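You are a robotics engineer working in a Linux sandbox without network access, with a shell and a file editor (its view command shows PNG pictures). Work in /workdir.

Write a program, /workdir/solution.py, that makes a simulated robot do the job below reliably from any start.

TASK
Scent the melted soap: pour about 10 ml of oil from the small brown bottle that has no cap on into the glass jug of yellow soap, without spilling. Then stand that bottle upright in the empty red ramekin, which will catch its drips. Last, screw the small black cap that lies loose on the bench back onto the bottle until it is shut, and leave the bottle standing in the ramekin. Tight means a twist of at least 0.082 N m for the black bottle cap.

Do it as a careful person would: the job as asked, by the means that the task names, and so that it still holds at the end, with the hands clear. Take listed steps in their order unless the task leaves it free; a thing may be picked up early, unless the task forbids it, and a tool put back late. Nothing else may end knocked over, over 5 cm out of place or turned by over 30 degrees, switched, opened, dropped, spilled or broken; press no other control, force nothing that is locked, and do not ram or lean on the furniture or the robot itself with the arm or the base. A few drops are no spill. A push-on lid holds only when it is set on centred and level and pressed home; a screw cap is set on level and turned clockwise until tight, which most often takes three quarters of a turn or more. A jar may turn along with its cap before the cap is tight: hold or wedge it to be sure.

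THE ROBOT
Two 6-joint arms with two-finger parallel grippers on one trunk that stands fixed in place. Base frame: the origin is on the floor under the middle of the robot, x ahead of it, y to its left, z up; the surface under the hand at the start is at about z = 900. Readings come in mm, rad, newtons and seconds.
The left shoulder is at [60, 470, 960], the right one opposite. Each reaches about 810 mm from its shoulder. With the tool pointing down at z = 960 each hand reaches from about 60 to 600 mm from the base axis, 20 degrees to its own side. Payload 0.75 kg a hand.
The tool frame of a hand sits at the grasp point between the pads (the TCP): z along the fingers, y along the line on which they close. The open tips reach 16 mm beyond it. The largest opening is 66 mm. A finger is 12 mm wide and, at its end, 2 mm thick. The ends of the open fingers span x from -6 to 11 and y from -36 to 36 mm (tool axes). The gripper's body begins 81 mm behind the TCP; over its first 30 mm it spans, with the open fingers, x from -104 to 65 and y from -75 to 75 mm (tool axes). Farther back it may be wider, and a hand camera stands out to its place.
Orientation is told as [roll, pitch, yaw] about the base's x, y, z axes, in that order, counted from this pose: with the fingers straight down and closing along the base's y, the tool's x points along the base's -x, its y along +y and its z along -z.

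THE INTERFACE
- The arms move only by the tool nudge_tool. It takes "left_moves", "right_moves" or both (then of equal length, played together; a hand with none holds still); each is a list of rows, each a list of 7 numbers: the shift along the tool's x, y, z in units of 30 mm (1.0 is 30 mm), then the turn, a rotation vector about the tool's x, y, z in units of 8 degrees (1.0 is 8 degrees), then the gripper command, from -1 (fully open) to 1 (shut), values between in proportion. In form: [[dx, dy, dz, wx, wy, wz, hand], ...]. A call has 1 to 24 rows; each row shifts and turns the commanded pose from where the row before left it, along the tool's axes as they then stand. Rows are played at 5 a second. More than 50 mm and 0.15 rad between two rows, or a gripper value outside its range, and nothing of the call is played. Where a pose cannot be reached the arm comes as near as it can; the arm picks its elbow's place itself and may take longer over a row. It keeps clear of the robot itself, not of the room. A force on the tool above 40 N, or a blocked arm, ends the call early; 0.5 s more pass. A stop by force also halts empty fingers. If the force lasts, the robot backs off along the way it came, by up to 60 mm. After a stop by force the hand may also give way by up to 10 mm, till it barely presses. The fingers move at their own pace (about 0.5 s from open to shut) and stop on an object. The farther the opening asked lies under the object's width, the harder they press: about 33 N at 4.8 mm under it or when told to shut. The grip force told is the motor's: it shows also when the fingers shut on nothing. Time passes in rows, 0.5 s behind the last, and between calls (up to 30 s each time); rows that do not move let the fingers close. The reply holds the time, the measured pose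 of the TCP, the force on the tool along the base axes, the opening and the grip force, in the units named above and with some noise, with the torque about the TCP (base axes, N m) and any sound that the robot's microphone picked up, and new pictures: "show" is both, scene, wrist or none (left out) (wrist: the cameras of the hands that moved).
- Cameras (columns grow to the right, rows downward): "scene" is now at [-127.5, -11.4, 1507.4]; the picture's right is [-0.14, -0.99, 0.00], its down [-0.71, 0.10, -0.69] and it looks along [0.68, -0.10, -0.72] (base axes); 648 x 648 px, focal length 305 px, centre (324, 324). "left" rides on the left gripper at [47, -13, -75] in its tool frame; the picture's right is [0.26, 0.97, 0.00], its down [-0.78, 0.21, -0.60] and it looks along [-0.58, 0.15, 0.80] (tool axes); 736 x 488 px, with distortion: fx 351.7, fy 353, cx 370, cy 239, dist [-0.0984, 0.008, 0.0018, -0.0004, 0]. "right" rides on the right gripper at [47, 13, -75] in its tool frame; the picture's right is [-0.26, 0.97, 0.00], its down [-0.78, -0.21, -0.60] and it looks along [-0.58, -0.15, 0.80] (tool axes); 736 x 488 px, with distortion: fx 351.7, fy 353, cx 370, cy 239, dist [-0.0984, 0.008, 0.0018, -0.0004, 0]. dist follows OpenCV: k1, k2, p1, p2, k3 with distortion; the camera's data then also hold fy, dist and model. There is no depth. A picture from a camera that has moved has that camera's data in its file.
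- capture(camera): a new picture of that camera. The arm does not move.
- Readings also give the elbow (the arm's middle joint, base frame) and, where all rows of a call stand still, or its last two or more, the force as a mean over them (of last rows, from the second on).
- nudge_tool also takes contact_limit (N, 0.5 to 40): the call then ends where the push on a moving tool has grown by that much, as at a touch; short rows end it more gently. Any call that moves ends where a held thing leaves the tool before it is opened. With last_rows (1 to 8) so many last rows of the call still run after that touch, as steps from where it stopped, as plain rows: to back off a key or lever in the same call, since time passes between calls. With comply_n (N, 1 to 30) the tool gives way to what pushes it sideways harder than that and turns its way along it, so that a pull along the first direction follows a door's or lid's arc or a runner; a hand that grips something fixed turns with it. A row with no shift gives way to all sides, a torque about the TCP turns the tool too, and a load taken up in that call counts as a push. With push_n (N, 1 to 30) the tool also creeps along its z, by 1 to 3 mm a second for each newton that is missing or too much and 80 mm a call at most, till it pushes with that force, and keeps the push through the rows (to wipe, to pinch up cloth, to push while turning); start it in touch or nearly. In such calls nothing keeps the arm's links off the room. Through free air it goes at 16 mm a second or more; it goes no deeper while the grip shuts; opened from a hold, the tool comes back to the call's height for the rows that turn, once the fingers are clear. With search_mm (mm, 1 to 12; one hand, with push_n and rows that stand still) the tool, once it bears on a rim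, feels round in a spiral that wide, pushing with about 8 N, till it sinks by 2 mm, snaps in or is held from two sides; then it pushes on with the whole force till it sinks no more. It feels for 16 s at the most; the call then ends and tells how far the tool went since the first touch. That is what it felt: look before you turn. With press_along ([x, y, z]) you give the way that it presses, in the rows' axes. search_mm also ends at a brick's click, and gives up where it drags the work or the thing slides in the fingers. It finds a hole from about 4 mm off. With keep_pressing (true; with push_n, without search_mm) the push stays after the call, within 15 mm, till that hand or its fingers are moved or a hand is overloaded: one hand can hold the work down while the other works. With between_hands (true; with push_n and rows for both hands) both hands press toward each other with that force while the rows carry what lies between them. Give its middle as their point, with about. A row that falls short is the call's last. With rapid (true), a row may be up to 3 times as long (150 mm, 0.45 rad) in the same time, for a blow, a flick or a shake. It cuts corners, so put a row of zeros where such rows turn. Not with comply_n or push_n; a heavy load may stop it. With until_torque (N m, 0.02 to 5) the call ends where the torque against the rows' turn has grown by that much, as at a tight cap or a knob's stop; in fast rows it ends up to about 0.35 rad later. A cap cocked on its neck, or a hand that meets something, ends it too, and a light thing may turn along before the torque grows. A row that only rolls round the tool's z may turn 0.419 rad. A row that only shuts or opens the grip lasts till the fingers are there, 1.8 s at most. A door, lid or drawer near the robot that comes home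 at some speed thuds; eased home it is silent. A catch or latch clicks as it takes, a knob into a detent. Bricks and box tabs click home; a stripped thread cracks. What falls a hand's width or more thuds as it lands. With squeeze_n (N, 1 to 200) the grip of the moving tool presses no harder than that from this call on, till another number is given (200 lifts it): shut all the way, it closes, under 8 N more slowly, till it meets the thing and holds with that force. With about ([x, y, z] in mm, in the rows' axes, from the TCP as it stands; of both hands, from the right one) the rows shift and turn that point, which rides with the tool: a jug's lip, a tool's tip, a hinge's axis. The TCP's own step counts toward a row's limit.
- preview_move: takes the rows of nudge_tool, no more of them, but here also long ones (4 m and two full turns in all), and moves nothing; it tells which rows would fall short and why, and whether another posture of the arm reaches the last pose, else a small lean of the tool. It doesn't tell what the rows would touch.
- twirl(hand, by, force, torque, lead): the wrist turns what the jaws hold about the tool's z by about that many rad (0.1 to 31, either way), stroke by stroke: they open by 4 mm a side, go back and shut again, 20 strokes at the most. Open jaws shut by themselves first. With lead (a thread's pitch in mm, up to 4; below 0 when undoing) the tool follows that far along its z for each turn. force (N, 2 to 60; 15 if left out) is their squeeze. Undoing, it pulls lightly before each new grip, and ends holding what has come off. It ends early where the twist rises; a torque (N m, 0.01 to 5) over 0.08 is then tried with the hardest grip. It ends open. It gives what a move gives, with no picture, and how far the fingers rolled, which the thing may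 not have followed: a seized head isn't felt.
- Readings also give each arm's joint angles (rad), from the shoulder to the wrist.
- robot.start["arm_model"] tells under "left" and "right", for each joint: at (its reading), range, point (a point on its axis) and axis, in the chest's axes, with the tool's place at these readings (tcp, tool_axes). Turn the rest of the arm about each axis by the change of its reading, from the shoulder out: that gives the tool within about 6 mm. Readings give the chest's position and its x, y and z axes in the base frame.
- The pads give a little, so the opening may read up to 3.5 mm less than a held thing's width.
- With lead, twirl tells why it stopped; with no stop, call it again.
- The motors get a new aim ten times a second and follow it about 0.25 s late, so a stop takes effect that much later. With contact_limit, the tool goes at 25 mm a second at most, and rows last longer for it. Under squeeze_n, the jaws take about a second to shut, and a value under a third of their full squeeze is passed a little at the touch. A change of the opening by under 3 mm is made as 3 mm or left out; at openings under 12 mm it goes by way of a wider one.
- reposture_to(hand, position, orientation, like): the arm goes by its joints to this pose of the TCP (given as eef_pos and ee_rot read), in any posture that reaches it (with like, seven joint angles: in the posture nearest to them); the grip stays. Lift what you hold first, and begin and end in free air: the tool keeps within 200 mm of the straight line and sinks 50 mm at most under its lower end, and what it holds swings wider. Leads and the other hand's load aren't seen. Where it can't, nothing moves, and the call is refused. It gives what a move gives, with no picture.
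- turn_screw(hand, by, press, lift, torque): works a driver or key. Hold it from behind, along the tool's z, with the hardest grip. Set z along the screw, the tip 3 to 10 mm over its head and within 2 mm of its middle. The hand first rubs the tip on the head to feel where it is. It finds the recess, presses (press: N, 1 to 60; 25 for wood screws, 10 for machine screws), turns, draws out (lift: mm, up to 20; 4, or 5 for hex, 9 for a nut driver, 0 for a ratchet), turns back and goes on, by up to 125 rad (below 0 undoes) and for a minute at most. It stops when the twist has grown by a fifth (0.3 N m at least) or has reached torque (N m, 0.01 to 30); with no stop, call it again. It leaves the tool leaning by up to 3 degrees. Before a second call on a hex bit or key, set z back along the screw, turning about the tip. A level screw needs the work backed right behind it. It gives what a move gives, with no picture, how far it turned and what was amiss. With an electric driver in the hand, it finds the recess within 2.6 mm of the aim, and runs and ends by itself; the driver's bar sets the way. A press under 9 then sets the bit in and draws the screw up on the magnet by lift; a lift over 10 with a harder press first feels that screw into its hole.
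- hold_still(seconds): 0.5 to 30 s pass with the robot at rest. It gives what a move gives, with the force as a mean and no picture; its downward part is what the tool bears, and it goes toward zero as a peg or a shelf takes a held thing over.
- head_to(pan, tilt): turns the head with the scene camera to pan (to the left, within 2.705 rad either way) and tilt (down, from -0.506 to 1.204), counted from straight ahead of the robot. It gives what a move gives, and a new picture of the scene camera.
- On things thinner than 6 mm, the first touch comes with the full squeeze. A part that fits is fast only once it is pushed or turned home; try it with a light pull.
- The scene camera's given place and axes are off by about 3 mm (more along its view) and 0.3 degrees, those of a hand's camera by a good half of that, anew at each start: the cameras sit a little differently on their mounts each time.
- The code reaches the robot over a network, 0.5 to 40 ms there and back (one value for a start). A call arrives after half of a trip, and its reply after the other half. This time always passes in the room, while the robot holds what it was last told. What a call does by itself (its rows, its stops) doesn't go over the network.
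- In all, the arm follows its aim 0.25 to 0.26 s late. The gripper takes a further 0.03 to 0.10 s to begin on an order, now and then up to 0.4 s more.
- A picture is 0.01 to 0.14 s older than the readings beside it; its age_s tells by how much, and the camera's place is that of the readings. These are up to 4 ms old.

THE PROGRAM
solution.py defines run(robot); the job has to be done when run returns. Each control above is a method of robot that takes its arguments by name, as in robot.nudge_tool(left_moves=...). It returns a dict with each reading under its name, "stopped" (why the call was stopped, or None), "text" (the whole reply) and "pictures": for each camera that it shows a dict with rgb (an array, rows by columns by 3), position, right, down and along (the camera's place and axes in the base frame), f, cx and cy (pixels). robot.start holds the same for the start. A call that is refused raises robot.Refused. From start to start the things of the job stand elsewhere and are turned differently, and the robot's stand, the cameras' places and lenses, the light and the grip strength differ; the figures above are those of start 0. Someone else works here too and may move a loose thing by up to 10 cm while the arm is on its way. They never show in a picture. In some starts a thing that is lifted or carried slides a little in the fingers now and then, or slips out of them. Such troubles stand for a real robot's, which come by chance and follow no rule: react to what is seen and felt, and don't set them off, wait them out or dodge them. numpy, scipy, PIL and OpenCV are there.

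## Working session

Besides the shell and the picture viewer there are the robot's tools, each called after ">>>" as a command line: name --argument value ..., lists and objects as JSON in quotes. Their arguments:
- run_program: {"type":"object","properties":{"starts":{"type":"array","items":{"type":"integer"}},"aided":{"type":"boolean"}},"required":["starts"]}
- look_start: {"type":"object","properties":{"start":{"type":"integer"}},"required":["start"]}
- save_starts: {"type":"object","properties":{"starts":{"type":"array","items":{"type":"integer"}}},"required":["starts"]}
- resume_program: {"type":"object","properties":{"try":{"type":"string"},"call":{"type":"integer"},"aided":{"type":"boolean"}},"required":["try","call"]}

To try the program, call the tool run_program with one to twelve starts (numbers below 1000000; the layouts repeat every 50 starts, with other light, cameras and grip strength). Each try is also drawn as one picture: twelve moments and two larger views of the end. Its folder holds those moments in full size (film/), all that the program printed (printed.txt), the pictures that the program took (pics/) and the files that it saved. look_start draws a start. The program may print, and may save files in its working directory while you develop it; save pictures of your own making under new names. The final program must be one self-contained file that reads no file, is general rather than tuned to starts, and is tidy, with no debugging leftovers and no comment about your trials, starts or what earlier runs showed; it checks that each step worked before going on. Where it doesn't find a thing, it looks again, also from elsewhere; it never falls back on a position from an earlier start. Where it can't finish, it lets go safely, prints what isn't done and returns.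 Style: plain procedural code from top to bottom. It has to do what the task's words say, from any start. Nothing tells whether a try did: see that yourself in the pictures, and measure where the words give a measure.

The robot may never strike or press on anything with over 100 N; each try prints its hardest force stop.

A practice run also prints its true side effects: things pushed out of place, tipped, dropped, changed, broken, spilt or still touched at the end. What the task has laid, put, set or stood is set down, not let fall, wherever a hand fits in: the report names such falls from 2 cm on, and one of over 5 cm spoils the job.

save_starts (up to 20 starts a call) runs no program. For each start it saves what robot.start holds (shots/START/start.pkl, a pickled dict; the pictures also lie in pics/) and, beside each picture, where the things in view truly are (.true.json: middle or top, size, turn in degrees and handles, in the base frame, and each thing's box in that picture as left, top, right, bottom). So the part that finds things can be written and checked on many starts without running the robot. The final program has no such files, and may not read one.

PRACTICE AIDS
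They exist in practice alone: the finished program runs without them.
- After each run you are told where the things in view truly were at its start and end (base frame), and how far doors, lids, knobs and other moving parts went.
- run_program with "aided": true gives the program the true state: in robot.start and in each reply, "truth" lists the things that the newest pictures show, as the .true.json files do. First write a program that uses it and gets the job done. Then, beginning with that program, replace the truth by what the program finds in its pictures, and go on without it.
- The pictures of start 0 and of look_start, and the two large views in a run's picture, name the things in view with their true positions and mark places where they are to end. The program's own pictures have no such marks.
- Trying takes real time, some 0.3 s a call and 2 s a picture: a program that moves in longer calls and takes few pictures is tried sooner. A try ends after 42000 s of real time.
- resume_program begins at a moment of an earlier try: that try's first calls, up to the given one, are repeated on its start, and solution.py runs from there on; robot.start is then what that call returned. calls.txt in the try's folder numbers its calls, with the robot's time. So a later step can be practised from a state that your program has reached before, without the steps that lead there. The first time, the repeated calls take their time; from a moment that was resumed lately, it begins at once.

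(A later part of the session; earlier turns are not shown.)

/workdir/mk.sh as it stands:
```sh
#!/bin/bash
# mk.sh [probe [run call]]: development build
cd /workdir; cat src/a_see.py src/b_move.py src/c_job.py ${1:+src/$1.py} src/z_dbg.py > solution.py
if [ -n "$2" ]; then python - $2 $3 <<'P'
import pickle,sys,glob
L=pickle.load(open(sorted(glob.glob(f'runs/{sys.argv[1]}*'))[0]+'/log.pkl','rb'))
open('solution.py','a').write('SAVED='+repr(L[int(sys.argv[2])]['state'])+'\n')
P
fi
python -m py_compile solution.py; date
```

```bash
cd /workdir && cat src/c_job.py
```

```text
# ---------------------------------------------------------------- finding, holding and letting go

RAMEKIN_FLOOR, RAMEKIN_TOP, RAMEKIN_WALL = 8.0, 46.0, 42.0
BOTTLE_HEIGHT, GRIP_HEIGHT, JUG_TOP = 78.6, 44.0, 109.0
BOTTLE_GAP, CAP_GAP = 31.0, 21.3
# For the scene camera: outline, least score, and the radius that the thing takes up on the bench.
ON_BENCH = {"open bottle": (BOTTLE, 0.8, 20), "jug": (JUG, 0.65, 100),
            "ramekin": (RAMEKIN, 0.68, 60), "loose cap": (CAP, 0.86, 30)}


def need(result, otherwise):
    if not result:
        raise Miss(otherwise)
    return result


def scene_picture():
    if state["scene"] is None:
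        state["scene"] = state["robot"].capture(camera="scene")["pictures"]["scene"]
    return state["scene"]


def on_arc(hand, distance, angle):
    """The spot on the bench at that distance from the shoulder and that angle toward the other arm."""
    angle = np.radians(angle if hand == "right" else -angle)
    return np.r_[SHOULDER[hand][:2] + distance * np.array([np.cos(angle), np.sin(angle)]), BENCH]


def views():
    """Pictures of the bench: as things stand, then with open hands parked and the head turned, then from the hands."""
    yield scene_picture()
    free_hands = [hand for hand in ("right", "left") if arms[hand]["grip"] < 1]
    for hand in free_hands:
        park(hand)
    pan, tilt = state["robot"].start["head pan, tilt"]
    for swing in (0, -0.3, 0.3, 0):
        take_readings(state["robot"].head_to(pan=pan + swing, tilt=tilt))
        yield scene_picture()
    for hand in free_hands:
        for angle in (10, 35):
            go(hand, on_arc(hand, 450, angle) + 200 * UP, 15, 0, 0)
            camera = hand_picture(hand)
            park(hand)
            yield camera


def locate(name):
    """Where the thing stands, from the first view that shows it."""
    thing, least, _ = ON_BENCH[name]
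    for camera in views():
        score, foot = find_on_bench(camera, thing)
        if score > least:
            state["places"][name] = foot
            return foot
    raise GiveUp("the " + name + " is not seen standing anywhere on the bench")


def glance(name):
    """The thing's last known place, brought up to date if the scene camera sees it as things stand."""
    thing, least, _ = ON_BENCH[name]
    area = (state["places"][name], (60, 60)) if name in state["places"] else ()
    score, foot = find_on_bench(scene_picture(), thing, *area)
    if score > least:
        state["places"][name] = foot
    return state["places"].get(name)


def room_at(spot, name=None):
    """How far the things other than the named one are from that spot."""
    return min([110] + [apart(spot, place) - ON_BENCH[other][2]
                        for other, place in state["places"].items() if other != name])


def free_spot(hand, distance, angle, name=None):
    """The spot on that arc and near that angle which has most room for the named thing."""
    spots = [on_arc(hand, distance, angle + aside) for aside in (0, 4, -4, 8, -8, 12, -12, 16, -16)]
    return max(spots, key=lambda spot: room_at(spot, name))


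def in_tool(hand, seen):
    point, axes = tool_frame(hand)
    return dict(foot=axes.T @ (seen["foot"] - point), axis=axes.T @ seen["axis"])


def in_base(hand, held):
    point, axes = tool_frame(hand)
    return dict(foot=point + axes @ held["foot"], axis=axes @ held["axis"])


def carried_foot(hand):
    return in_base(hand, arms[hand]["holds"])["foot"]


def carrying_tilt(hand):
    """The tool's tilt at which what it carries is upright."""
    axis = arms[hand]["holds"]["axis"]
    return np.degrees(np.arctan2(-axis[0], -axis[2]))


def block_round(camera, thing, radius, low, high):
    """Blocks what a cylinder on the thing's axis covers."""
    across = unit(np.cross(thing["axis"], thing["foot"] - camera["position"]))
    angle = np.linspace(0, 2 * np.pi, 24)[:, None]
    ring = thing["foot"] + radius * (np.cos(angle) * across + np.sin(angle) * np.cross(thing["axis"], across))
    block(camera, np.r_[ring + low * thing["axis"], ring + high * thing["axis"]])


def sight_held(hand, thing, held, camera=None):
    """Where the thing now lies in the fingers, since it may slide; None if it is not seen there.
    The search widens for as long as the outline fits poorly."""
    was, camera, best = in_base(hand, held), camera or hand_picture(hand), None
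    for side, free_tilt in ((0, 3), (6, 4), (16, 15)):
        seen = sight(hand, thing, was["foot"], side, axis=was["axis"], camera=camera, least=0.5, free_tilt=free_tilt)
        if seen and (not best or seen["share"] > best["share"] + 0.1):
            best = seen
        if best and best["share"] > 0.75:
            break
    return best and in_tool(hand, best)


def slid(held, before, height):
    """How far a thing's point at that height has moved in the fingers."""
    return np.linalg.norm(held["foot"] - before["foot"] + height * (held["axis"] - before["axis"]))


def lift(hand, thing, seen, gap):
    """Shuts the fingers on the thing, lifts it and checks that it came along without sliding."""
    arm, held = arms[hand], in_tool(hand, seen)
    arm["gap"] = set_gap(hand, 0)
    need(abs(arm["gap"] - gap) < 2.5, "the fingers did not shut on it")
    arm["holds"] = held
    shift(hand, 13 * UP, step=7)
    need(firm_grip(hand), "it did not stay in the fingers")
    arm["holds"] = sight_held(hand, thing, held) or held
    if (held["foot"] - arm["holds"]["foot"]) @ held["axis"] > 4:
        let_down(hand)
        raise Miss("it slid in the fingers")


def firm_grip(hand):
    """Whether the fingers are as far apart as when they took hold."""
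    return abs(reading(hand, "finger_gap") - arms[hand]["gap"]) < 3


def withdraw(hand):
    """Takes the hand up and away. It lets go first, unless it carries something."""
    arm = arms[hand]
    if arm["grip"] == 1 and not arm["holds"]:
        relax(hand)
        set_gap(hand, max(reading(hand, "finger_gap") + 13, 18))
    park(hand, max(carrying_tilt(hand) if arm["holds"] else 0, 15))


def let_down(hand):
    """Feels for the bench with a thing that has slid in the fingers, and lets go of it there."""
    under = carried_foot(hand) - arms[hand]["offset"]
    if under[2] > BENCH + 50 and (room_at(under) < 25 or not 330 < under[0] < 490):
        rise(hand)
        shift(hand, flat(free_spot(hand, 500, 40) - carried_foot(hand)))
    shift(hand, min(0, BENCH + 45 - carried_foot(hand)[2]) * UP, step=20)
    lower(hand, 70)
    arms[hand]["holds"] = None
    withdraw(hand)


def clear_hands():
    """Takes both hands away. Of what they carry, they keep only what lies firmly in the fingers."""
    wait(0.5)
    for hand in ("right", "left"):
        if reading(hand, "finger_gap") < 8:
            arms[hand]["holds"] = None
        if arms[hand]["holds"] and measured(hand)[3] > 40 and abs(measured(hand)[4]) > 25:
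            roll_to(hand, 0)
        if arms[hand]["holds"] and not firm_grip(hand):
            let_down(hand)
        withdraw(hand)


def put_down(hand, foot):
    """Sets what the hand carries down on foot, coming from above, and lets go."""
    go(hand, None, *level(hand, carrying_tilt(hand)))
    for _ in range(3):
        if apart(foot, carried_foot(hand)) > 4:
            way = foot - carried_foot(hand)
            shift(hand, flat(way) + min(0, way[2] + 130) * UP, step=20)
    shift(hand, foot + 11 * UP - carried_foot(hand), step=12)
    need(lower(hand, 30), "nothing was felt under what the hand carries")
    need(carried_foot(hand)[2] < foot[2] + 18, "what the hand carries met something on its way down")
    arms[hand]["holds"] = None
    withdraw(hand)


def persist(step, *args):
    """Does a step; after a miss it takes the hands away and begins that step anew."""
    for tries_left in (3, 2, 1, 0):
        try:
            return step(*args)
        except Miss as miss:
            print('   !miss', step.__name__, miss)
            if not tries_left:
                raise GiveUp(str(miss))
            clear_hands()


# ---------------------------------------------------------------- the bottle and the oil

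DOSE = 10.0
TIP_STEP = 1.4
ML_PER_DEGREE = 1.05
# The oil runs steadily once so many drops have been counted; the tilt reached by then lets out so many ml.
STEADY_DROPS, STEADY_ML = 20, 5.7


def take_bottle():
    """Picks the bottle up with the hand that is nearer to it and to the jug. Gives that hand."""
    jug, place = state["places"]["jug"], locate("open bottle")
    hand = min(arms, key=lambda side: max(apart(jug, SHOULDER[side]) - 50, apart(place, SHOULDER[side])))
    tilt, out = least_tilt(hand, place + GRIP_HEIGHT * UP, 47, 62) or 62, outward(hand, place)
    foot = place + arms[hand]["offset"]
    set_gap(hand, WIDEST)
    go(hand, foot - 105 * out + 150 * UP, *level(hand, tilt))
    go(hand, foot - 105 * out + 105 * UP)
    seen = need(sight(hand, BOTTLE, foot, 44, 32, least=0.6), "the bottle is not where it was seen")
    place = glance("open bottle")
    for back, height, side in ((56, 72, 24), (24, 52, 12), (3, GRIP_HEIGHT, 6)):
        note_slant(hand, seen)
        go(hand, seen["foot"] + height * seen["axis"] - back * out, *level(hand, tilt), step=16)
        if height == GRIP_HEIGHT:
            settle(hand, 1.5, 2)
        seen = need(sight(hand, BOTTLE, seen["foot"], side), "the bottle was lost from sight")
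    arms[hand]["offset"] = seen["foot"] - place
    del state["places"]["open bottle"]
    lift(hand, BOTTLE, seen, BOTTLE_GAP)
    return hand


def bottle_hand():
    """The hand that carries the bottle; it is picked up first if neither does."""
    return next((hand for hand in arms if arms[hand]["holds"]), None) or persist(take_bottle)


def held_bottle(hand, slack, camera=None):
    """Looks how the upright bottle lies in the fingers now.
    If it has slid by more than slack, it is set down to be gripped anew."""
    arm = arms[hand]
    need(firm_grip(hand), "the bottle slipped in the fingers")
    held = sight_held(hand, BOTTLE, arm["holds"], camera)
    arm["holds"] = held or arm["holds"]
    if not held or -held["foot"] @ held["axis"] > GRIP_HEIGHT + slack or not 36 < carrying_tilt(hand) < 75:
        let_down(hand)
        raise Miss("the bottle slid in the fingers")
    return held


def mouth_of(bottle):
    return bottle["foot"] + BOTTLE_HEIGHT * bottle["axis"]


def bottle_tilt(hand, pose):
    return np.degrees(np.arccos(tool_axes(hand, pose) @ arms[hand]["holds"]["axis"] @ plumb(hand, pose)))


def roll_for(hand, pose, tilt):
    """The roll that tilts the bottle so far, with the camera coming out on top."""
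    rolls = np.arange(0.0, 166.0) * (1 if hand == "right" else -1)
    tilts = [bottle_tilt(hand, np.r_[pose[:4], roll, pose[5]]) for roll in rolls]
    return np.interp(tilt, np.maximum.accumulate(tilts), rolls)


def tip_to(hand, tilt):
    roll_to(hand, roll_for(hand, measured(hand), tilt))


def pouring_pose(hand, jug):
    """The pose in which the tipped bottle lies over the jug, its mouth short of the middle.
    The steeper the tool, the farther the oil falls from the lower finger."""
    held, foot = arms[hand]["holds"], jug + arms[hand]["offset"]
    easy = [(tilt, 16, STRETCH) for tilt in np.arange(max(58, 107 - carrying_tilt(hand)), 70, 2)]
    for tilt, short, stretch in easy + [(70, 24, STRETCH), (74, 28, STRETCH), (78, 32, FULL_STRETCH)]:
        pose = np.r_[foot + (JUG_TOP + 55) * UP, level(hand, tilt)[0], 0, 0]
        pose[4] = roll_for(hand, pose, 85)
        pose[:3] -= flat(tool_axes(hand, pose) @ (mouth_of(held) + 8 * held["axis"])) + short * outward(hand, foot)
        if in_reach(hand, pose, pose[3], stretch):
            return pose
    raise GiveUp("the jug is out of reach")


def over_jug():
    """Brings the bottle over the jug, half tipped, and checks that the jug is still there. Gives the hand."""
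    jug = locate("jug")
    hand = bottle_hand()
    held, pose = arms[hand]["holds"], pouring_pose(hand, jug)
    rise(hand)
    held_bottle(hand, 8)
    go(hand, pose[:3] + 25 * UP - 70 * outward(hand, pose), pose[3])
    go(hand, pose[:3] + 15 * UP - 8 * outward(hand, pose), step=16)
    held_bottle(hand, 8)
    go(hand, pose[:3], roll=roll_for(hand, pose, 55))
    _, now = find_on_bench(scene_picture(), JUG, jug, (90, 90))
    need(apart(now, jug) < 20, "the jug is not where it was seen")
    arms[hand]["holds"] = need(sight_held(hand, BOTTLE, arms[hand]["holds"]), "the bottle is not seen in the fingers")
    need(slid(arms[hand]["holds"], held, BOTTLE_HEIGHT) < 12, "the bottle slid in the fingers")
    return hand


def follow_slide(hand, camera=None):
    """Keeps track of a tipped bottle that slides in the fingers."""
    arm = arms[hand]
    held = need(firm_grip(hand) and sight_held(hand, BOTTLE, arm["holds"], camera), "the bottle slipped over the jug")
    if max(slid(held, arm["holds"], height) for height in (0, BOTTLE_HEIGHT)) > 3:
        arm["holds"] = held


def count_drops(hand):
    """Counts the falling drops, up to two a picture, as spots under the bottle's mouth in which six pictures
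    of the still hand differ. Edges in the background are left out, since they flicker with the least tremor."""
    pictures = []
    for _ in range(6):
        pictures.append(hand_picture(hand))
        time.sleep(0.09)
    follow_slide(hand, pictures[0])
    camera, bottle = pictures[-1], in_base(hand, arms[hand]["holds"])
    block_round(camera, bottle, 17.2, 0, 53)
    block_round(camera, bottle, 9.2, 50, BOTTLE_HEIGHT - 0.3)
    below = dict(camera, blocked=np.zeros_like(camera["blocked"]))
    block_round(below, dict(foot=bottle["foot"] + (BOTTLE_HEIGHT - 3) * bottle["axis"], axis=-UP), 15, 0, 60)
    zone = (below["blocked"] > 0) & (camera["blocked"] == 0)
    need(zone.any(), "the bottle's mouth is hidden")
    images = [np.log(cv2.GaussianBlur(picture["rgb"].astype(np.float32), (0, 0), 1.5) + 20) for picture in pictures]
    images = np.array([image - np.median(image[zone], 0) for image in images])
    still = np.median(images, 0)
    edges = cv2.morphologyEx(still.mean(-1), cv2.MORPH_GRADIENT, np.ones((9, 9), np.uint8))
    spots = zone & (np.abs(images - still).max(-1) - edges > 0.045)
    print('   stir', state['robot'].n, round(bottle_tilt(hand, measured(hand)), 1), [cv2.connectedComponents(image.astype(np.uint8))[0] - 1 for image in spots], round(state['readings']['clock'], 1))
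    return sum(min(cv2.connectedComponents(image.astype(np.uint8))[0] - 1, 2) for image in spots)


def pour():
    """Tips the bottle in small steps till the oil runs steadily, whatever its filling,
    then on by the angle that lets out the rest of the dose."""
    before, drops = state["poured"], 0
    if before > 0.8 * DOSE:
        return
    hand = over_jug()
    for tilt in np.arange(72.0, 101.0, TIP_STEP):
        tip_to(hand, tilt)
        new = count_drops(hand)
        drops += new
        state["poured"] = before + STEADY_ML * min(drops / STEADY_DROPS, 1)
        if drops >= STEADY_DROPS or state["poured"] >= DOSE:
< truncated lines 353-389 >
...le(hand, 18, camera)), 17.5, 0, BOTTLE_HEIGHT)
        seen = need(sight(hand, RAMEKIN_RIM, foot, side, 16, camera=camera, least=0.4, free_tilt=1),
                    "the ramekin is not where it was seen")
        foot = seen["foot"]
    foot = foot + 58 * flat(seen["axis"]) - 6 * outward("left", place) - 4 * pinch_side(slider, place)
    put_down(hand, foot + RAMEKIN_FLOOR * UP)
    need(stands_in_ramekin(BOTTLE_TOP), "the bottle is not seen standing in the ramekin")


def stands_in_ramekin(bottle):
    """Whether an upright outline fits within the wall, which that of a leaning bottle does not."""
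    place = locate("ramekin")
    seen = find_near(scene_picture(), bottle, place + RAMEKIN_FLOOR * UP, UP, 26, 0, 0.5)
    return seen["score"] > 0.5 and seen["share"] > 0.55 and apart(seen["foot"], place) < 25


# ---------------------------------------------------------------- the ramekin
# The right hand turns the cap with its fingers straight down while the left one holds the bottle.
# They can do that only near the middle of the bench's edge, so the ramekin is slid there and back.

def pinch_side(hand, place):
    """Across the hand's way and toward the robot, where the gripper's body is clear of the jug."""
    return np.cross(UP, outward(hand, place)) * (1 if hand == "right" else -1)


def pinch_ramekin(hand, place, tilt):
    """Takes the ramekin by its wall. Gives its middle as this hand reads it."""
    out = outward(hand, place)
    foot = place + arms[hand]["offset"]
    set_gap(hand, 40)
    go(hand, foot - 95 * out + 160 * UP, *level(hand, tilt))
    go(hand, foot - 95 * out + 115 * UP)
    seen = need(sight(hand, RAMEKIN, foot, 44, 32), "the ramekin is not where it was seen")
    place = glance("ramekin")
    set_gap(hand, 19)
    for back, height, side in ((50, 42, 20), (14, 21, 10), (7, -1, None)):
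        note_slant(hand, seen, 0.8)
        rim = seen["foot"] + RAMEKIN_TOP * seen["axis"]
        wall = rim + RAMEKIN_WALL * pinch_side(hand, rim + RAMEKIN_WALL * pinch_side(hand, rim))
        go(hand, wall - back * outward(hand, wall) + height * UP, *level(hand, tilt), step=12, free=height > 0)
        if side:
            settle(hand, 3, 2)
            seen = need(sight(hand, RAMEKIN, seen["foot"], side), "the ramekin was lost from sight")
    need(measured(hand)[2] < rim[2] + 11, "a finger came down on the ramekin's rim")
    arms[hand]["offset"] = rim - RAMEKIN_TOP * UP - place
    need(1.5 < set_gap(hand, 0) < 11, "the fingers did not shut on the ramekin's wall")
    return rim


def slide_ramekin(hand, goal):
    """Slides the ramekin over the bench to the goal. The fingers then open just a little, to spare the bottle."""
    place = locate("ramekin")
    if apart(place, goal) < 20:
        return
    tilt = max(least_tilt(hand, spot + 50 * UP, 54, 65) or 65 for spot in (place, goal))
    middle = pinch_ramekin(hand, place, tilt)
    place = state["places"]["ramekin"]
    state.setdefault("home", place)
    pinch = wall = measured(hand)[:3]
    for _ in range(3):
        turned = Rotation.from_euler("z", bearing(hand, wall) - bearing(hand, pinch), degrees=True)
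        wall = middle + goal - place + turned.apply(pinch - middle)
    go(hand, wall, step=12, free=False)
    lower(hand, 15)
    relax(hand)
    set_gap(hand, 13.5)
    withdraw(hand)
    need(apart(locate("ramekin"), goal) < 20, "the ramekin did not come along")


def bring_ramekin(hand):
    """Slides the ramekin to where both hands can work on the bottle, unless it stands there."""
    place = locate("ramekin")
    if not 440 < apart(place, SHOULDER["right"]) < 508 or apart(place, SHOULDER["left"]) > 730:
        locate("loose cap")
        persist(slide_ramekin, hand, free_spot("right", 483, 51, "ramekin"))


# ---------------------------------------------------------------- the cap

THREAD_PITCH = 2.6
LIP_ROUNDING = 1.6
TIGHT = 0.16


def pick_up_cap(hand, place, tilt):
    """Grips the cap by its upper half and lifts it."""
    foot, out = place + arms[hand]["offset"], outward(hand, place)
    back, up = -np.sin(np.radians(tilt)) * out, np.cos(np.radians(tilt))
    set_gap(hand, 46)
    go(hand, foot + 70 * (back + up * UP) + 70 * UP - 30 * out, max(tilt, 10), 0, 0)
    go(hand, foot + 65 * (back + up * UP) + 10 * UP - 10 * out, *level(hand, tilt))
    seen = need(sight(hand, CAP, foot, 44, 24, least=0.7), "the cap is not where it was seen")
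    place = glance("loose cap")
    for distance, side in ((36, 16), (22, 8), (12, 4)):
        point = seen["foot"] + (10 + distance * up) * seen["axis"] + distance * back
        go(hand, point, *level(hand, tilt), step=distance / 2.4)
        if distance < 20:
            settle(hand)
            relax(hand)
        seen = need(sight(hand, CAP, seen["foot"], side), "the cap was lost from sight")
        if distance > 20:
            note_slant(hand, seen)
    arms[hand]["offset"] = seen["foot"] + 22 * flat(seen["axis"]) - place
    del state["places"]["loose cap"]
    lift(hand, CAP, seen, CAP_GAP)


def fetch_cap(hand):
    """Moves the cap nearer if fingers that point straight down do not reach it."""
    if not arms[hand]["holds"]:
        place = locate("loose cap")
        if apart(place, SHOULDER[hand]) < 535:
            return
        pick_up_cap(hand, place, least_tilt(hand, place + 25 * UP, 25, 55) or 55)
    put_down(hand, free_spot(hand, 460, 28, "loose cap") + arms[hand]["offset"])


def steady_bottle(hand, place):
    """Grips the bottle just over the ramekin's rim, with the hand nearly level. Gives its pose in the tool."""
    out = outward(hand, place)
    foot = place + arms[hand]["offset"] + RAMEKIN_FLOOR * UP
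    set_gap(hand, 54)
    go(hand, foot - 120 * out + 150 * UP, *level(hand, 55))
    go(hand, foot - 90 * out + 90 * UP)
    seen = need(sight(hand, BOTTLE_TOP, foot, 36, 24, least=0.6), "the bottle is not seen standing in the ramekin")
    for back, height, tilt, thing, side in ((60, 68, 70, BOTTLE_TOP, 28), (27, 58, 80, BOTTLE_TOP, 16),
                                            (9, 53, 80, NECK_FROM_BELOW, 8)):
        note_slant(hand, seen)
        go(hand, seen["foot"] + height * seen["axis"] - back * out, *level(hand, tilt), step=12)
        seen = need(sight(hand, thing, seen["foot"], side, least=0.55), "the bottle was lost from sight")
    trim(hand, seen["foot"] + 51.5 * seen["axis"] - back * out - measured(hand)[:3], 3)
    need(abs(set_gap(hand, 0) - BOTTLE_GAP) < 2.5, "the fingers did not shut on the standing bottle")
    seen = sight(hand, NECK_FROM_BELOW, seen["foot"], 12, 8, seen["axis"], least=0.6)
    return in_tool(hand, need(seen, "the bottle's neck is not seen"))


def bring_cap(hand, place, roll):
    """Brings the carried cap over the bottle's mouth by the hand's own camera."""
    foot = place + arms[hand]["offset"] + RAMEKIN_FLOOR * UP
    go(hand, SHOULDER[hand] + 450 * outward(hand, measured(hand)) + 100 * UP, roll=roll, turn=7.5)
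    go(hand, foot + 146 * UP - 8 * tool_frame(hand)[1][:, 0])
    need(firm_grip(hand), "the cap slipped out of the fingers")
    arms[hand]["holds"] = sight_held(hand, CAP, arms[hand]["holds"]) or arms[hand]["holds"]
    for gap, side in ((28, 36), (15, 8)):
        seen = need(sight(hand, BOTTLE_FROM_ABOVE, foot, side, 0.7 * side, least=0.5, free_tilt=0.5),
                    "the bottle is not seen from above")
        foot = seen["foot"]
        shift(hand, foot + (BOTTLE_HEIGHT + gap) * seen["axis"] - carried_foot(hand), step=10)


def sight_mouth(hand, holder, held):
    """The holder's camera sees the bottle's mouth and the opening of the cap over it. Gives where that puts
    the mouth in the readings of the cap's hand, and the line of sight, along which that is less sure."""
    for _ in range(3):
        camera, bottle = hand_picture(holder), in_base(holder, held)
        block_round(camera, bottle, 8.3, 60, BOTTLE_HEIGHT)
        line = unit(mouth_of(bottle) - camera["position"])
        mouth = mouth_of(bottle) + LIP_ROUNDING * (line - bottle["axis"])
        seen = sight(holder, CAP_OPENING, mouth + 12 * UP, 14, 24, bottle["axis"], camera, 0.9, 3)
        if seen:
            straighten = Rotation.from_rotvec(np.cross(plumb(holder, mouth), UP))
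            return carried_foot(hand) + straighten.apply(mouth - seen["foot"]), straighten.apply(line)
        sink(hand, -6)
    raise Miss("the cap's opening is not seen over the neck")


def set_cap_on(hand, holder, bottle):
    """Centres the cap over the neck and lets it sink on. Where it meets the rim instead,
    the height of that touch tells how far along the line of sight the mouth lies."""
    farther, roll = 0.0, arms[hand]["sent"][4]
    for along, across in ((0, 0), (0, 0), (1.5, 0), (-1.5, 0), (0, 1.2), (0, -1.2), (3, 0)):
        for _ in range(3):
            mouth, line = sight_mouth(hand, holder, bottle)
            mouth = mouth + farther * line
            miss = mouth + along * flat(line) + across * np.cross(UP, line) - carried_foot(hand)
            miss = flat(miss) + 0.07 * miss[2] * outward(hand, mouth)
            print('   hover', miss, round(carried_foot(hand)[2] - mouth[2], 1), rel())
            trim(hand, 0.9 * miss)
            if np.linalg.norm(miss) < 1.2:
                break
        need(lower(hand, carried_foot(hand)[2] - mouth[2] + 15), "the cap went past the neck")
        height = carried_foot(hand)[2] - mouth[2]
        print('   sunk', along, across, round(height, 1)); T()
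        if height > -3:
            farther += height / line[2]
            mouth = mouth + height / line[2] * line
            sink(hand, 5)
            trim(hand, flat(mouth - carried_foot(hand)), 1)
            roll_to(hand, roll + 30)
            print('   sunk wiggled', carried_foot(hand) - mouth)
        if carried_foot(hand)[2] < mouth[2] - 3:
            return
        sink(hand, -13)
        roll_to(hand, roll)
    raise Miss("the cap does not sink onto the neck")


def steady_twist(hand):
    """The twist as a mean of several readings."""
    twists = [twist(hand)]
    for _ in range(3):
        wait(0.5)
        twists.append(twist(hand))
    return np.mean(twists)


def regrip_cap(hand, point, roll):
    """Lets go of the cap on the neck, turns back and grips it again with the tool at that point."""
    for deeper in (0, 2, 3):
        set_gap(hand, 31)
        roll_to(hand, roll)
        hover_at(hand, point[2] - 4.5 - deeper / 2, point[2] + 1.5 - deeper)
        if apart(point, measured(hand)) > 1.2:
            trim(hand, flat(point - measured(hand)[:3]), 3)
        if measured(hand)[2] < point[2] + 3 and abs(set_gap(hand, 0) - CAP_GAP) < 2:
            return
    raise GiveUp("the fingers lost the cap on the neck")


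def turn_cap(hand, roll):
    """Turns the cap to that roll; False if the fingers came off it."""
    try:
        roll_to(hand, roll)
    except Miss:
        return False
    return reading(hand, "finger_gap") > CAP_GAP - 2


def screw_down(hand, middle, holder, bottle):
    """Turns the cap clockwise, in quarter turns about the middle roll, till the twist has grown by TIGHT
    and the holder's camera sees the cap down on the neck."""
    relax(hand)
    sink(hand, 6)
    roll, seat, turned, free = arms[hand]["sent"][4], measured(hand)[:3], 0.0, []
    arms[hand]["holds"] = None
    while turned < 900:
        if roll > middle + 40:
            if turned < 60:
                sink(hand, 0.1)
            roll = middle - 45
            regrip_cap(hand, seat - THREAD_PITCH * min(turned, 450) / 360 * UP, roll)
            print('   regrip', turned, (measured(hand)[:3] - seat).round(1), np.round(free[-6:], 2).tolist())
        step = 5 if len(free) > 3 and twist(hand) > np.median(free) + 0.05 else 15
        roll, turned = roll + step, turned + step
        if not turn_cap(hand, roll):
            roll = middle + 45
        elif len(free) > 3 and twist(hand) > np.median(free) + TIGHT - 0.04:
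            firm = steady_twist(hand)
            print('   firm', turned, round(firm, 3), round(np.median(free), 3))
            if firm > np.median(free) + TIGHT:
                roll_to(hand, roll - 1)
                set_gap(hand, 31)
                roll_to(hand, middle)
                if cap_height(holder, bottle) < 1.5 or turned > 360:
                    return
                roll = middle + 45
        else:
            free.append(twist(hand))
    raise GiveUp("the cap does not come tight")


def cap_height(holder, bottle):
    """How much higher than a shut one the cap stands, as the holder's camera sees it."""
    camera, bottle = hand_picture(holder), in_base(holder, bottle)
    heights = np.arange(-2.0, 8.0)
    shares = [find_near(camera, capped_bottle(proud), bottle["foot"], bottle["axis"], 6, 6)["share"]
              for proud in heights]
    print('   closed', heights[np.argmax(shares)], rel())
    return heights[np.argmax(shares)]


def cap_bottle(hand, holder, slider):
    """Screws the cap on while the holder steadies the bottle."""
    persist(fetch_cap, hand)
    bring_ramekin(slider)
    place = locate("ramekin")
    bottle = steady_bottle(holder, place)
    T(); keep((place, bottle))
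    cap = locate("loose cap")
    need(apart(cap, SHOULDER[hand]) < 545, "the cap is out of reach")
    pick_up_cap(hand, cap, 0)
    roll = bearing(hand, place) - bearing(holder, place)
    bring_cap(hand, place, roll)
    keep((place, bottle))
    set_cap_on(hand, holder, bottle)
    keep((place, bottle))
    screw_down(hand, roll, holder, bottle)
    withdraw(hand)
    withdraw(holder)


# ---------------------------------------------------------------- the job

def let_go():
    """Sets down whatever is still carried and takes both hands away."""
    try:
        clear_hands()
        for hand in arms:
            if arms[hand]["holds"]:
                let_down(hand)
    except (Miss, state["robot"].Refused) as trouble:
        print("The hands are not clear:", trouble)


def run(robot):
    begin(robot)
    to_do = ["pouring the oil", "standing the bottle in the ramekin", "screwing the cap on",
             "leaving the ramekin in its place with the bottle upright"]
    try:
        park("right")
        park("left")
        glance("loose cap")
        slider = "left" if apart(locate("ramekin"), SHOULDER["left"]) < 725 else "right"
        persist(pour)
        to_do.pop(0)
        keep(slider)
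        persist(stand_bottle, slider)
        to_do.pop(0)
        T(); keep(slider)
        persist(cap_bottle, "right", "left", slider)
        to_do.pop(0)
        keep(slider)
        if "home" in state:
            persist(slide_ramekin, slider, state["home"])
        T()
        need(stands_in_ramekin(capped_bottle(0)), "the shut bottle is not seen standing in the ramekin")
        print("Done: the soap is scented and the shut bottle stands in the ramekin.")
    except (GiveUp, Miss, robot.Refused) as trouble:
        let_go()
        print("Not done: " + "; ".join(to_do) + ". Reason: " + str(trouble))
```

```bash
cd /workdir && sed -n 340,395p src/c_job.py; cat sum.sh; cat src/z_dbg.py
```

```text
def pour():
    """Tips the bottle in small steps till the oil runs steadily, whatever its filling,
    then on by the angle that lets out the rest of the dose."""
    before, drops = state["poured"], 0
    if before > 0.8 * DOSE:
        return
    hand = over_jug()
    for tilt in np.arange(72.0, 101.0, TIP_STEP):
        tip_to(hand, tilt)
        new = count_drops(hand)
        drops += new
        state["poured"] = before + STEADY_ML * min(drops / STEADY_DROPS, 1)
        if drops >= STEADY_DROPS or state["poured"] >= DOSE:
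            break
    else:
        raise GiveUp("too little oil was seen to leave the bottle")
    tilt -= TIP_STEP * max(drops - STEADY_DROPS, 0) / new
    part = max(DOSE - state["poured"], 0) / 3
    for _ in range(3):
        tilt += part / ML_PER_DEGREE
        tip_to(hand, tilt)
        state["poured"] += part
        follow_slide(hand)
    wait(8)
    print('   poured', drops, round(tilt, 1), bottle_tilt(hand, measured(hand)).round(1), measured(hand)[3].round(), hand_picture(hand) and tr('oil bottle'))
    tip_to(hand, 45)
    wait(2)
    roll_to(hand, 0)
    shift(hand, 15 * UP - 25 * outward(hand, measured(hand)), step=8)


def stand_bottle(slider):
    """Stands the bottle in the ramekin, a little toward the hand that will hold it there
    and away from the side on which the slider takes the wall."""
    hand = bottle_hand()
    rise(hand)
    parked = apart(measured(hand), SHOULDER[hand]) < 300
    if not in_reach(hand, glance("ramekin") + 110 * UP, carrying_tilt(hand)) or parked:
        withdraw(hand)
        if hand != slider:
            bring_ramekin(slider)
        locate("ramekin")
    place = state["places"]["ramekin"]
    foot, out = place + arms[hand]["offset"], outward(hand, place)
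    held_bottle(hand, 13)
    go(hand, foot - 45 * out + 150 * UP, *level(hand, carrying_tilt(hand)))
    for back, side in ((32, 36), (12, 12)):
        shift(hand, foot - back * out + 66 * UP - carried_foot(hand), step=16)
        camera = hand_picture(hand)
        block_round(camera, in_base(hand, held_bottle(hand, 18, camera)), 17.5, 0, BOTTLE_HEIGHT)
        seen = need(sight(hand, RAMEKIN_RIM, foot, side, 16, camera=camera, least=0.4, free_tilt=1),
                    "the ramekin is not where it was seen")
        foot = seen["foot"]
    foot = foot + 58 * flat(seen["axis"]) - 6 * outward("left", place) - 4 * pinch_side(slider, place)
    put_down(hand, foot + RAMEKIN_FLOOR * UP)
    need(stands_in_ramekin(BOTTLE_TOP), "the bottle is not seen standing in the ramekin")
#!/bin/bash
# sum.sh RUN: one line of the cap stage per start
for d in runs/$1_*; do s=${d#runs/}; echo ${s#*start}: $(./o.sh $s 'sunk|firm' | sed 's/ sunk wiggled .* \(.*\)\]/w\1/; s/ sunk//; s/firm/f/; s/\.0 / /' | tr '\n' ';'); done


# ======================= development wrapper (not part of the final program)
import pickle, traceback
np.set_printoptions(suppress=True,linewidth=220,precision=1)
LOG=[]; TRUTH={}; VERB=0
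import builtins
_OUT=[]
def print(*a,end='\n'):
    _OUT.append(' '.join(map(str,a))+end)
    if a and str(a[0]).startswith(('GIVEUP','Not done','Done','   poured','   closed','   !')): builtins.print(' '.join(map(str,a))[:200])
class Spy:
    def __init__(s,r): s.r=r; s.start=r.start; s.Refused=r.Refused; s.n=0; s.note('start',{},r.start)
    def note(s,name,kw,r):
        for t in r.get('truth',[]):
            if t['centre'][0]<830 and t['name']!='soap mould': TRUTH[t['name']]=dict(t,n=s.n)
        LOG.append(dict(name=name,kw=kw,r={k:v for k,v in r.items() if k!='pictures'},cams={c:{k:v for k,v in p.items() if k!='rgb'} for c,p in r.get('pictures',{}).items()}))
        for c,p in r.get('pictures',{}).items():
            if name!='start': cv2.imwrite(f'L{s.n:03d}_{c}.png',p['rgb'][...,::-1])
        ex=[x for x in r.get('text','').split('\n') if x and not x.startswith(('left_','right_','chest','head','clock','left joints','right joints','stops so'))]
        if ex and name not in('start','capture'): print(f'   !{s.n}',ex)
    def __getattr__(s,name):
        def f(**kw):
            r=getattr(s.r,name)(**kw); s.n+=1; s.note(name,kw,r); return r
        return f
def tr(name):
    for k,t in TRUTH.items():
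        if name in k: return f"{name}@{t['n']} {np.array(t['centre'])} y{t['yaw']:.0f} t{t['tilt']} z{t['foot_top_z'][0]:.0f}"
def true(name):
    for k,t in TRUTH.items():
        if name in k: return t
def rel():
    if not true('bottle cap'): return ''
    b,c=true('oil bottle'),true('bottle cap'); return f"true {np.array(c['centre'])-b['centre']-[0,0,47.3]} t{b['tilt']}/{c['tilt']} dyaw{(c['yaw']-b['yaw']+180)%360-180:.0f}"
def rep(h):
    m=measured(h); F=np.array(reading(h,'force'))
    print(f"#{state['robot'].n} t={state['readings']['clock']:.0f} {h[0]} m={m} e={(m-arms[h]['aim'])[:5]} F={F.round()} tw={twist(h):.2f} g={reading(h,'finger_gap')}/{reading(h,'grip_force')}")
_go,_set_gap,_find_near=go,set_gap,find_near
def go(h,*a,**k):
    r=_go(h,*a,**k)
    if VERB: rep(h)
    return r
def set_gap(h,*a,**k):
    r=_set_gap(h,*a,**k)
    if VERB: rep(h)
    return r
def _verbose(name):
    f=globals()[name]
    def g(h,*a,**k):
        r=f(h,*a,**k)
        if VERB: print('  ',name,*[np.round(x,1) for x in a],'->',r and round(r,2),end=' '); rep(h)
        return r
    globals()[name]=g
for _n in ('trim','sink','roll_to','relax'): _verbose(_n)
def T():
    scene_picture(); print('   TRUE',tr('oil bottle'),tr('ramekin'),tr('bottle cap'))
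def overlay(camera,thing,foot,axis,img=None):
    if img is None:
        img=(255*(camera['rgb'][...,::-1]/255.)**.7).astype(np.uint8).copy()
        if 'blocked' in camera: img[camera['blocked']>0,0]+=40
    for p in project(camera,outline(camera,thing,foot,axis)[0]): img[int(np.clip(round(p[1]),0,img.shape[0]-1)),int(np.clip(round(p[0]),0,img.shape[1]-1))]=(0,255,0)
    return img
def find_near(camera,thing,foot,*a,**k):
    f=_find_near(camera,thing,foot,*a,**k); name=([n for n,v in globals().items() if v is thing and n.isupper()]+['CAPPED'])[0]; n=state['robot'].n
    if name=='CAPPED' and thing['profile'][-1][0]!=82.3: return f
    print(f"   fit#{n} {name} sc={f['score']:.2f} sh={f['share']:.2f} foot={f['foot']} d={f['foot']-foot} ax={np.degrees(f['axis'][:2])}")
    LOG[-1].setdefault('fits',[]).append((name,foot,a,k,f))
    cv2.imwrite(f'F{n:03d}_{name}.jpg',overlay(camera,thing,f['foot'],f['axis']))
    return f
_fob=find_on_bench
def find_on_bench(camera,thing,*a):
    r=_fob(camera,thing,*a); name=[n for n,v in globals().items() if v is thing and n.isupper()][0]
    print(f"   scene#{state['robot'].n} {name} {r[0]:.2f} {r[1][:2]}"); return r
def keep(tag=None):
    LOG[-1]['state']=pickle.dumps((arms,{k:v for k,v in state.items() if k not in('robot','readings')},tag)); print('KEPT at',state['robot'].n)
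def restore(robot):
    begin(robot); a,s,tag=pickle.loads(SAVED); arms.update(a); state.update(s); return tag
_main=globals().get('probe') or run
def run(robot):
    spy=Spy(robot)
    try: _main(spy)
    except (GiveUp,Miss) as e: print('GIVEUP',e)
    finally: open('out.txt','w').write(''.join(_OUT)); pickle.dump(LOG,open('log.pkl','wb'))
```

```bash
cd /workdir && sed -i 's/STEADY_DROPS, STEADY_ML = 20, 5.7/STEADY_DROPS, STEADY_ML = 20, 4.2/' src/c_job.py && ./mk.sh && grep -n "STEADY_ML =" solution.py; cp -r src src_053
```

```text
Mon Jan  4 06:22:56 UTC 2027
764:STEADY_DROPS, STEADY_ML = 20, 4.2
```

>>> run_program --starts '[150,151,152,153]' --aided true

```text
start 150: the program ran to its end; ended at 340 s after 337 calls; force stops 0; side effects: none; picture: runs/053_start150/film.png
truly, at the start (base frame, mm): lemongrass oil bottle middle [419.0, -6.0, 939.0], turned 117.0 degrees; glass measuring jug middle [653.0, -74.0, 954.0], turned 109.0 degrees; ramekin middle [402.0, 101.0, 923.0], turned -22.0 degrees; microwave time dial middle [613.0, 615.0, 1046.0], turned to 0.0 degrees (shut 0.0, open 330.0); kitchen scale tare button middle [538.0, 320.0, 919.0], slid to -0.0 (shut 0.0, open 2.0); soap mould middle [605.0, -458.0, 914.0], turned -87.0 degrees; microwave start button middle [623.0, 594.0, 946.0], slid to -0.0 (shut 0.0, open 2.0); soap mould middle [599.0, -333.0, 914.0], turned -87.0 degrees; kitchen scale middle [621.0, 379.0, 909.0], turned -87.0 degrees; microwave stop button middle [621.0, 638.0, 946.0], slid to -0.0 (shut 0.0, open 2.0); black bottle cap middle [537.0, -190.0, 908.0], turned -87.0 degrees
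truly, at the end (base frame, mm): lemongrass oil bottle middle [406.0, 109.0, 947.0], turned 135.0 degrees; glass measuring jug middle [653.0, -74.0, 954.0], turned 109.0 degrees; ramekin middle [399.0, 99.0, 923.0], turned -17.0 degrees; microwave time dial middle [613.0, 615.0, 1046.0], turned to 0.0 degrees (shut 0.0, open 330.0); kitchen scale tare button middle [538.0, 320.0, 919.0], slid to -0.0 (shut 0.0, open 2.0); soap mould middle [605.0, -458.0, 914.0], turned -87.0 degrees; microwave start button middle [623.0, 594.0, 946.0], slid to -0.0 (shut 0.0, open 2.0); soap mould middle [599.0, -333.0, 914.0], turned -87.0 degrees; black bottle cap middle [406.0, 109.0, 982.0], turned 78.0 degrees; kitchen scale middle [621.0, 379.0, 909.0], turned -87.0 degrees; microwave stop button middle [621.0, 638.0, 946.0], slid to -0.0 (shut 0.0, open 2.0)
truly, parts that move: microwave time dial turns from 0 (shut) to 330 (open) degrees: 0 at the start, 0 to 0 on the way, 0 at the end; kitchen scale tare button slides from 0 (shut) to 2 (open) mm: -0 at the start, -0 to -0 on the way, -0 at the end; microwave start button slides from 0 (shut) to 2 (open) mm: -0 at the start, -0 to -0 on the way, -0 at the end; microwave stop button slides from 0 (shut) to 2 (open) mm: -0 at the start, -0 to -0 on the way, -0 at the end; spray button slides from 0 (shut) to 6 (open) mm: -0 at the start, -0 to -0 on the way, -0 at the end
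   poured 26 92.2 91.8 69.0 oil bottle@115 [ 632.  -11. 1067.] y-13 t90 z1044
   closed 0.0 true [ -1.    2.  -12.3] t3/3 dyaw-57
Done: the soap is scented and the shut bottle stands in the ramekin.

start 151: the program ran to its end; ended at 330 s after 316 calls; force stops 0; side effects: none; picture: runs/053_start151/film.png
truly, at the start (base frame, mm): lemongrass oil bottle middle [334.0, -136.0, 939.0], turned 175.0 degrees; glass measuring jug middle [648.0, -134.0, 954.0], turned 109.0 degrees; ramekin middle [455.0, 80.0, 923.0], turned -106.0 degrees; microwave time dial middle [607.0, 555.0, 1046.0], turned to 0.0 degrees (shut 0.0, open 330.0); black bottle cap middle [533.0, -251.0, 908.0], turned -87.0 degrees; microwave start button middle [617.0, 533.0, 946.0], slid to -0.0 (shut 0.0, open 2.0); microwave stop button middle [615.0, 577.0, 946.0], slid to -0.0 (shut 0.0, open 2.0); kitchen scale middle [616.0, 318.0, 909.0], turned -87.0 degrees; soap mould middle [595.0, -394.0, 914.0], turned -87.0 degrees
truly, at the end (base frame, mm): lemongrass oil bottle middle [454.0, 82.0, 947.0], turned 170.0 degrees; glass measuring jug middle [648.0, -134.0, 954.0], turned 109.0 degrees; ramekin middle [453.0, 77.0, 923.0], turned -109.0 degrees; microwave time dial middle [607.0, 555.0, 1046.0], turned to 0.0 degrees (shut 0.0, open 330.0); microwave start button middle [617.0, 533.0, 946.0], slid to -0.0 (shut 0.0, open 2.0); soap mould middle [595.0, -394.0, 914.0], turned -87.0 degrees; soap mould middle [602.0, -518.0, 914.0], turned -87.0 degrees; microwave stop button middle [615.0, 577.0, 946.0], slid to -0.0 (shut 0.0, open 2.0); kitchen scale middle [616.0, 318.0, 909.0], turned -87.0 degrees; black bottle cap middle [454.0, 82.0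, 982.0], turned 68.0 degrees
truly, parts that move: microwave time dial turns from 0 (shut) to 330 (open) degrees: 0 at the start, 0 to 0 on the way, 0 at the end; microwave start button slides from 0 (shut) to 2 (open) mm: -0 at the start, -0 to -0 on the way, -0 at the end; microwave stop button slides from 0 (shut) to 2 (open) mm: -0 at the start, -0 to -0 on the way, -0 at the end; kitchen scale tare button slides from 0 (shut) to 2 (open) mm: -0 at the start, -0 to -0 on the way, -0 at the end; spray button slides from 0 (shut) to 6 (open) mm: -0 at the start, -0 to -0 on the way, -0 at the end
   poured 27 90.3 90.3 58.0 oil bottle@110 [ 646.  -81. 1062.] y-23 t91 z1042
   closed -1.0 true [ -1.    1.  -12.3] t2/2 dyaw-102
Done: the soap is scented and the shut bottle stands in the ramekin.

start 152: the program ran to its end; ended at 415 s after 396 calls; force stops 0; side effects: none; picture: runs/053_start152/film.png
truly, at the start (base frame, mm): lemongrass oil bottle middle [445.0, -107.0, 939.0], turned -103.0 degrees; glass measuring jug middle [686.0, -160.0, 954.0], turned 110.0 degrees; ramekin middle [477.0, 85.0, 923.0], turned -46.0 degrees; microwave time dial middle [632.0, 529.0, 1046.0], turned to 0.0 degrees (shut 0.0, open 330.0); microwave start button middle [643.0, 507.0, 946.0], slid to -0.0 (shut 0.0, open 2.0); microwave stop button middle [640.0, 551.0, 946.0], slid to -0.0 (shut 0.0, open 2.0); kitchen scale tare button middle [563.0, 232.0, 919.0], slid to -0.0 (shut 0.0, open 2.0); black bottle cap middle [573.0, -279.0, 908.0], turned -86.0 degrees
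truly, at the end (base frame, mm): lemongrass oil bottle middle [475.0, 89.0, 947.0], turned -71.0 degrees; glass measuring jug middle [686.0, -160.0, 954.0], turned 110.0 degrees; ramekin middle [474.0, 84.0, 923.0], turned -36.0 degrees; microwave time dial middle [632.0, 529.0, 1046.0], turned to 0.0 degrees (shut 0.0, open 330.0); microwave stop button middle [640.0, 551.0, 946.0], slid to -0.0 (shut 0.0, open 2.0); soap mould middle [637.0, -420.0, 914.0], turned -86.0 degrees; soap mould middle [646.0, -544.0, 914.0], turned -86.0 degrees
truly, parts that move: microwave time dial turns from 0 (shut) to 330 (open) degrees: 0 at the start, 0 to 0 on the way, 0 at the end; microwave start button slides from 0 (shut) to 2 (open) mm: -0 at the start, -0 to -0 on the way, -0 at the end; microwave stop button slides from 0 (shut) to 2 (open) mm: -0 at the start, -0 to -0 on the way, -0 at the end; kitchen scale tare button slides from 0 (shut) to 2 (open) mm: -0 at the start, -0 to -0 on the way, -0 at the end; spray button slides from 0 (shut) to 6 (open) mm: -0 at the start, -0 to -0 on the way, -0 at the end
   poured 23 90.7 90.7 63.0 oil bottle@110 [ 676. -106. 1066.] y162 t92 z1048
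   closed 1.0 true [ -1.    2.  -12.3] t4/4 dyaw166
Done: the soap is scented and the shut bottle stands in the ramekin.

start 153: the program ran to its end; ended at 337 s after 326 calls; force stops 0; side effects: none; picture: runs/053_start153/film.png
truly, at the start (base frame, mm): lemongrass oil bottle middle [471.0, -137.0, 939.0], turned -124.0 degrees; glass measuring jug middle [673.0, -155.0, 954.0], turned 102.0 degrees; ramekin middle [417.0, 107.0, 923.0], turned 100.0 degrees; black bottle cap middle [544.0, -256.0, 908.0], turned -94.0 degrees; microwave time dial middle [719.0, 534.0, 1046.0], turned to 0.0 degrees (shut 0.0, open 330.0)
truly, at the end (base frame, mm): lemongrass oil bottle middle [407.0, 116.0, 947.0], turned -78.0 degrees; glass measuring jug middle [673.0, -155.0, 954.0], turned 102.0 degrees; ramekin middle [412.0, 110.0, 923.0], turned 111.0 degrees; soap mould middle [578.0, -530.0, 914.0], turned -94.0 degrees; soap mould middle [588.0, -405.0, 914.0], turned -94.0 degrees; black bottle cap middle [407.0, 116.0, 982.0], turned 92.0 degrees; microwave time dial middle [719.0, 534.0, 1046.0], turned to 0.0 degrees (shut 0.0, open 330.0); soap mould middle [677.0, -537.0, 914.0], turned -94.0 degrees
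truly, parts that move: microwave time dial turns from 0 (shut) to 330 (open) degrees: 0 at the start, 0 to 0 on the way, 0 at the end; spray button slides from 0 (shut) to 6 (open) mm: -0 at the start, -0 to -0 on the way, -0 at the end; kitchen scale tare button slides from 0 (shut) to 2 (open) mm: -0 at the start, -0 to -0 on the way, -0 at the end
   poured 25 90.5 90.6 63.0 oil bottle@112 [ 670.  -86. 1066.] y160 t89 z1045
   closed -1.0 true [  0.    3.  -12.3] t4/4 dyaw170
Done: the soap is scented and the shut bottle stands in the ramekin.
```

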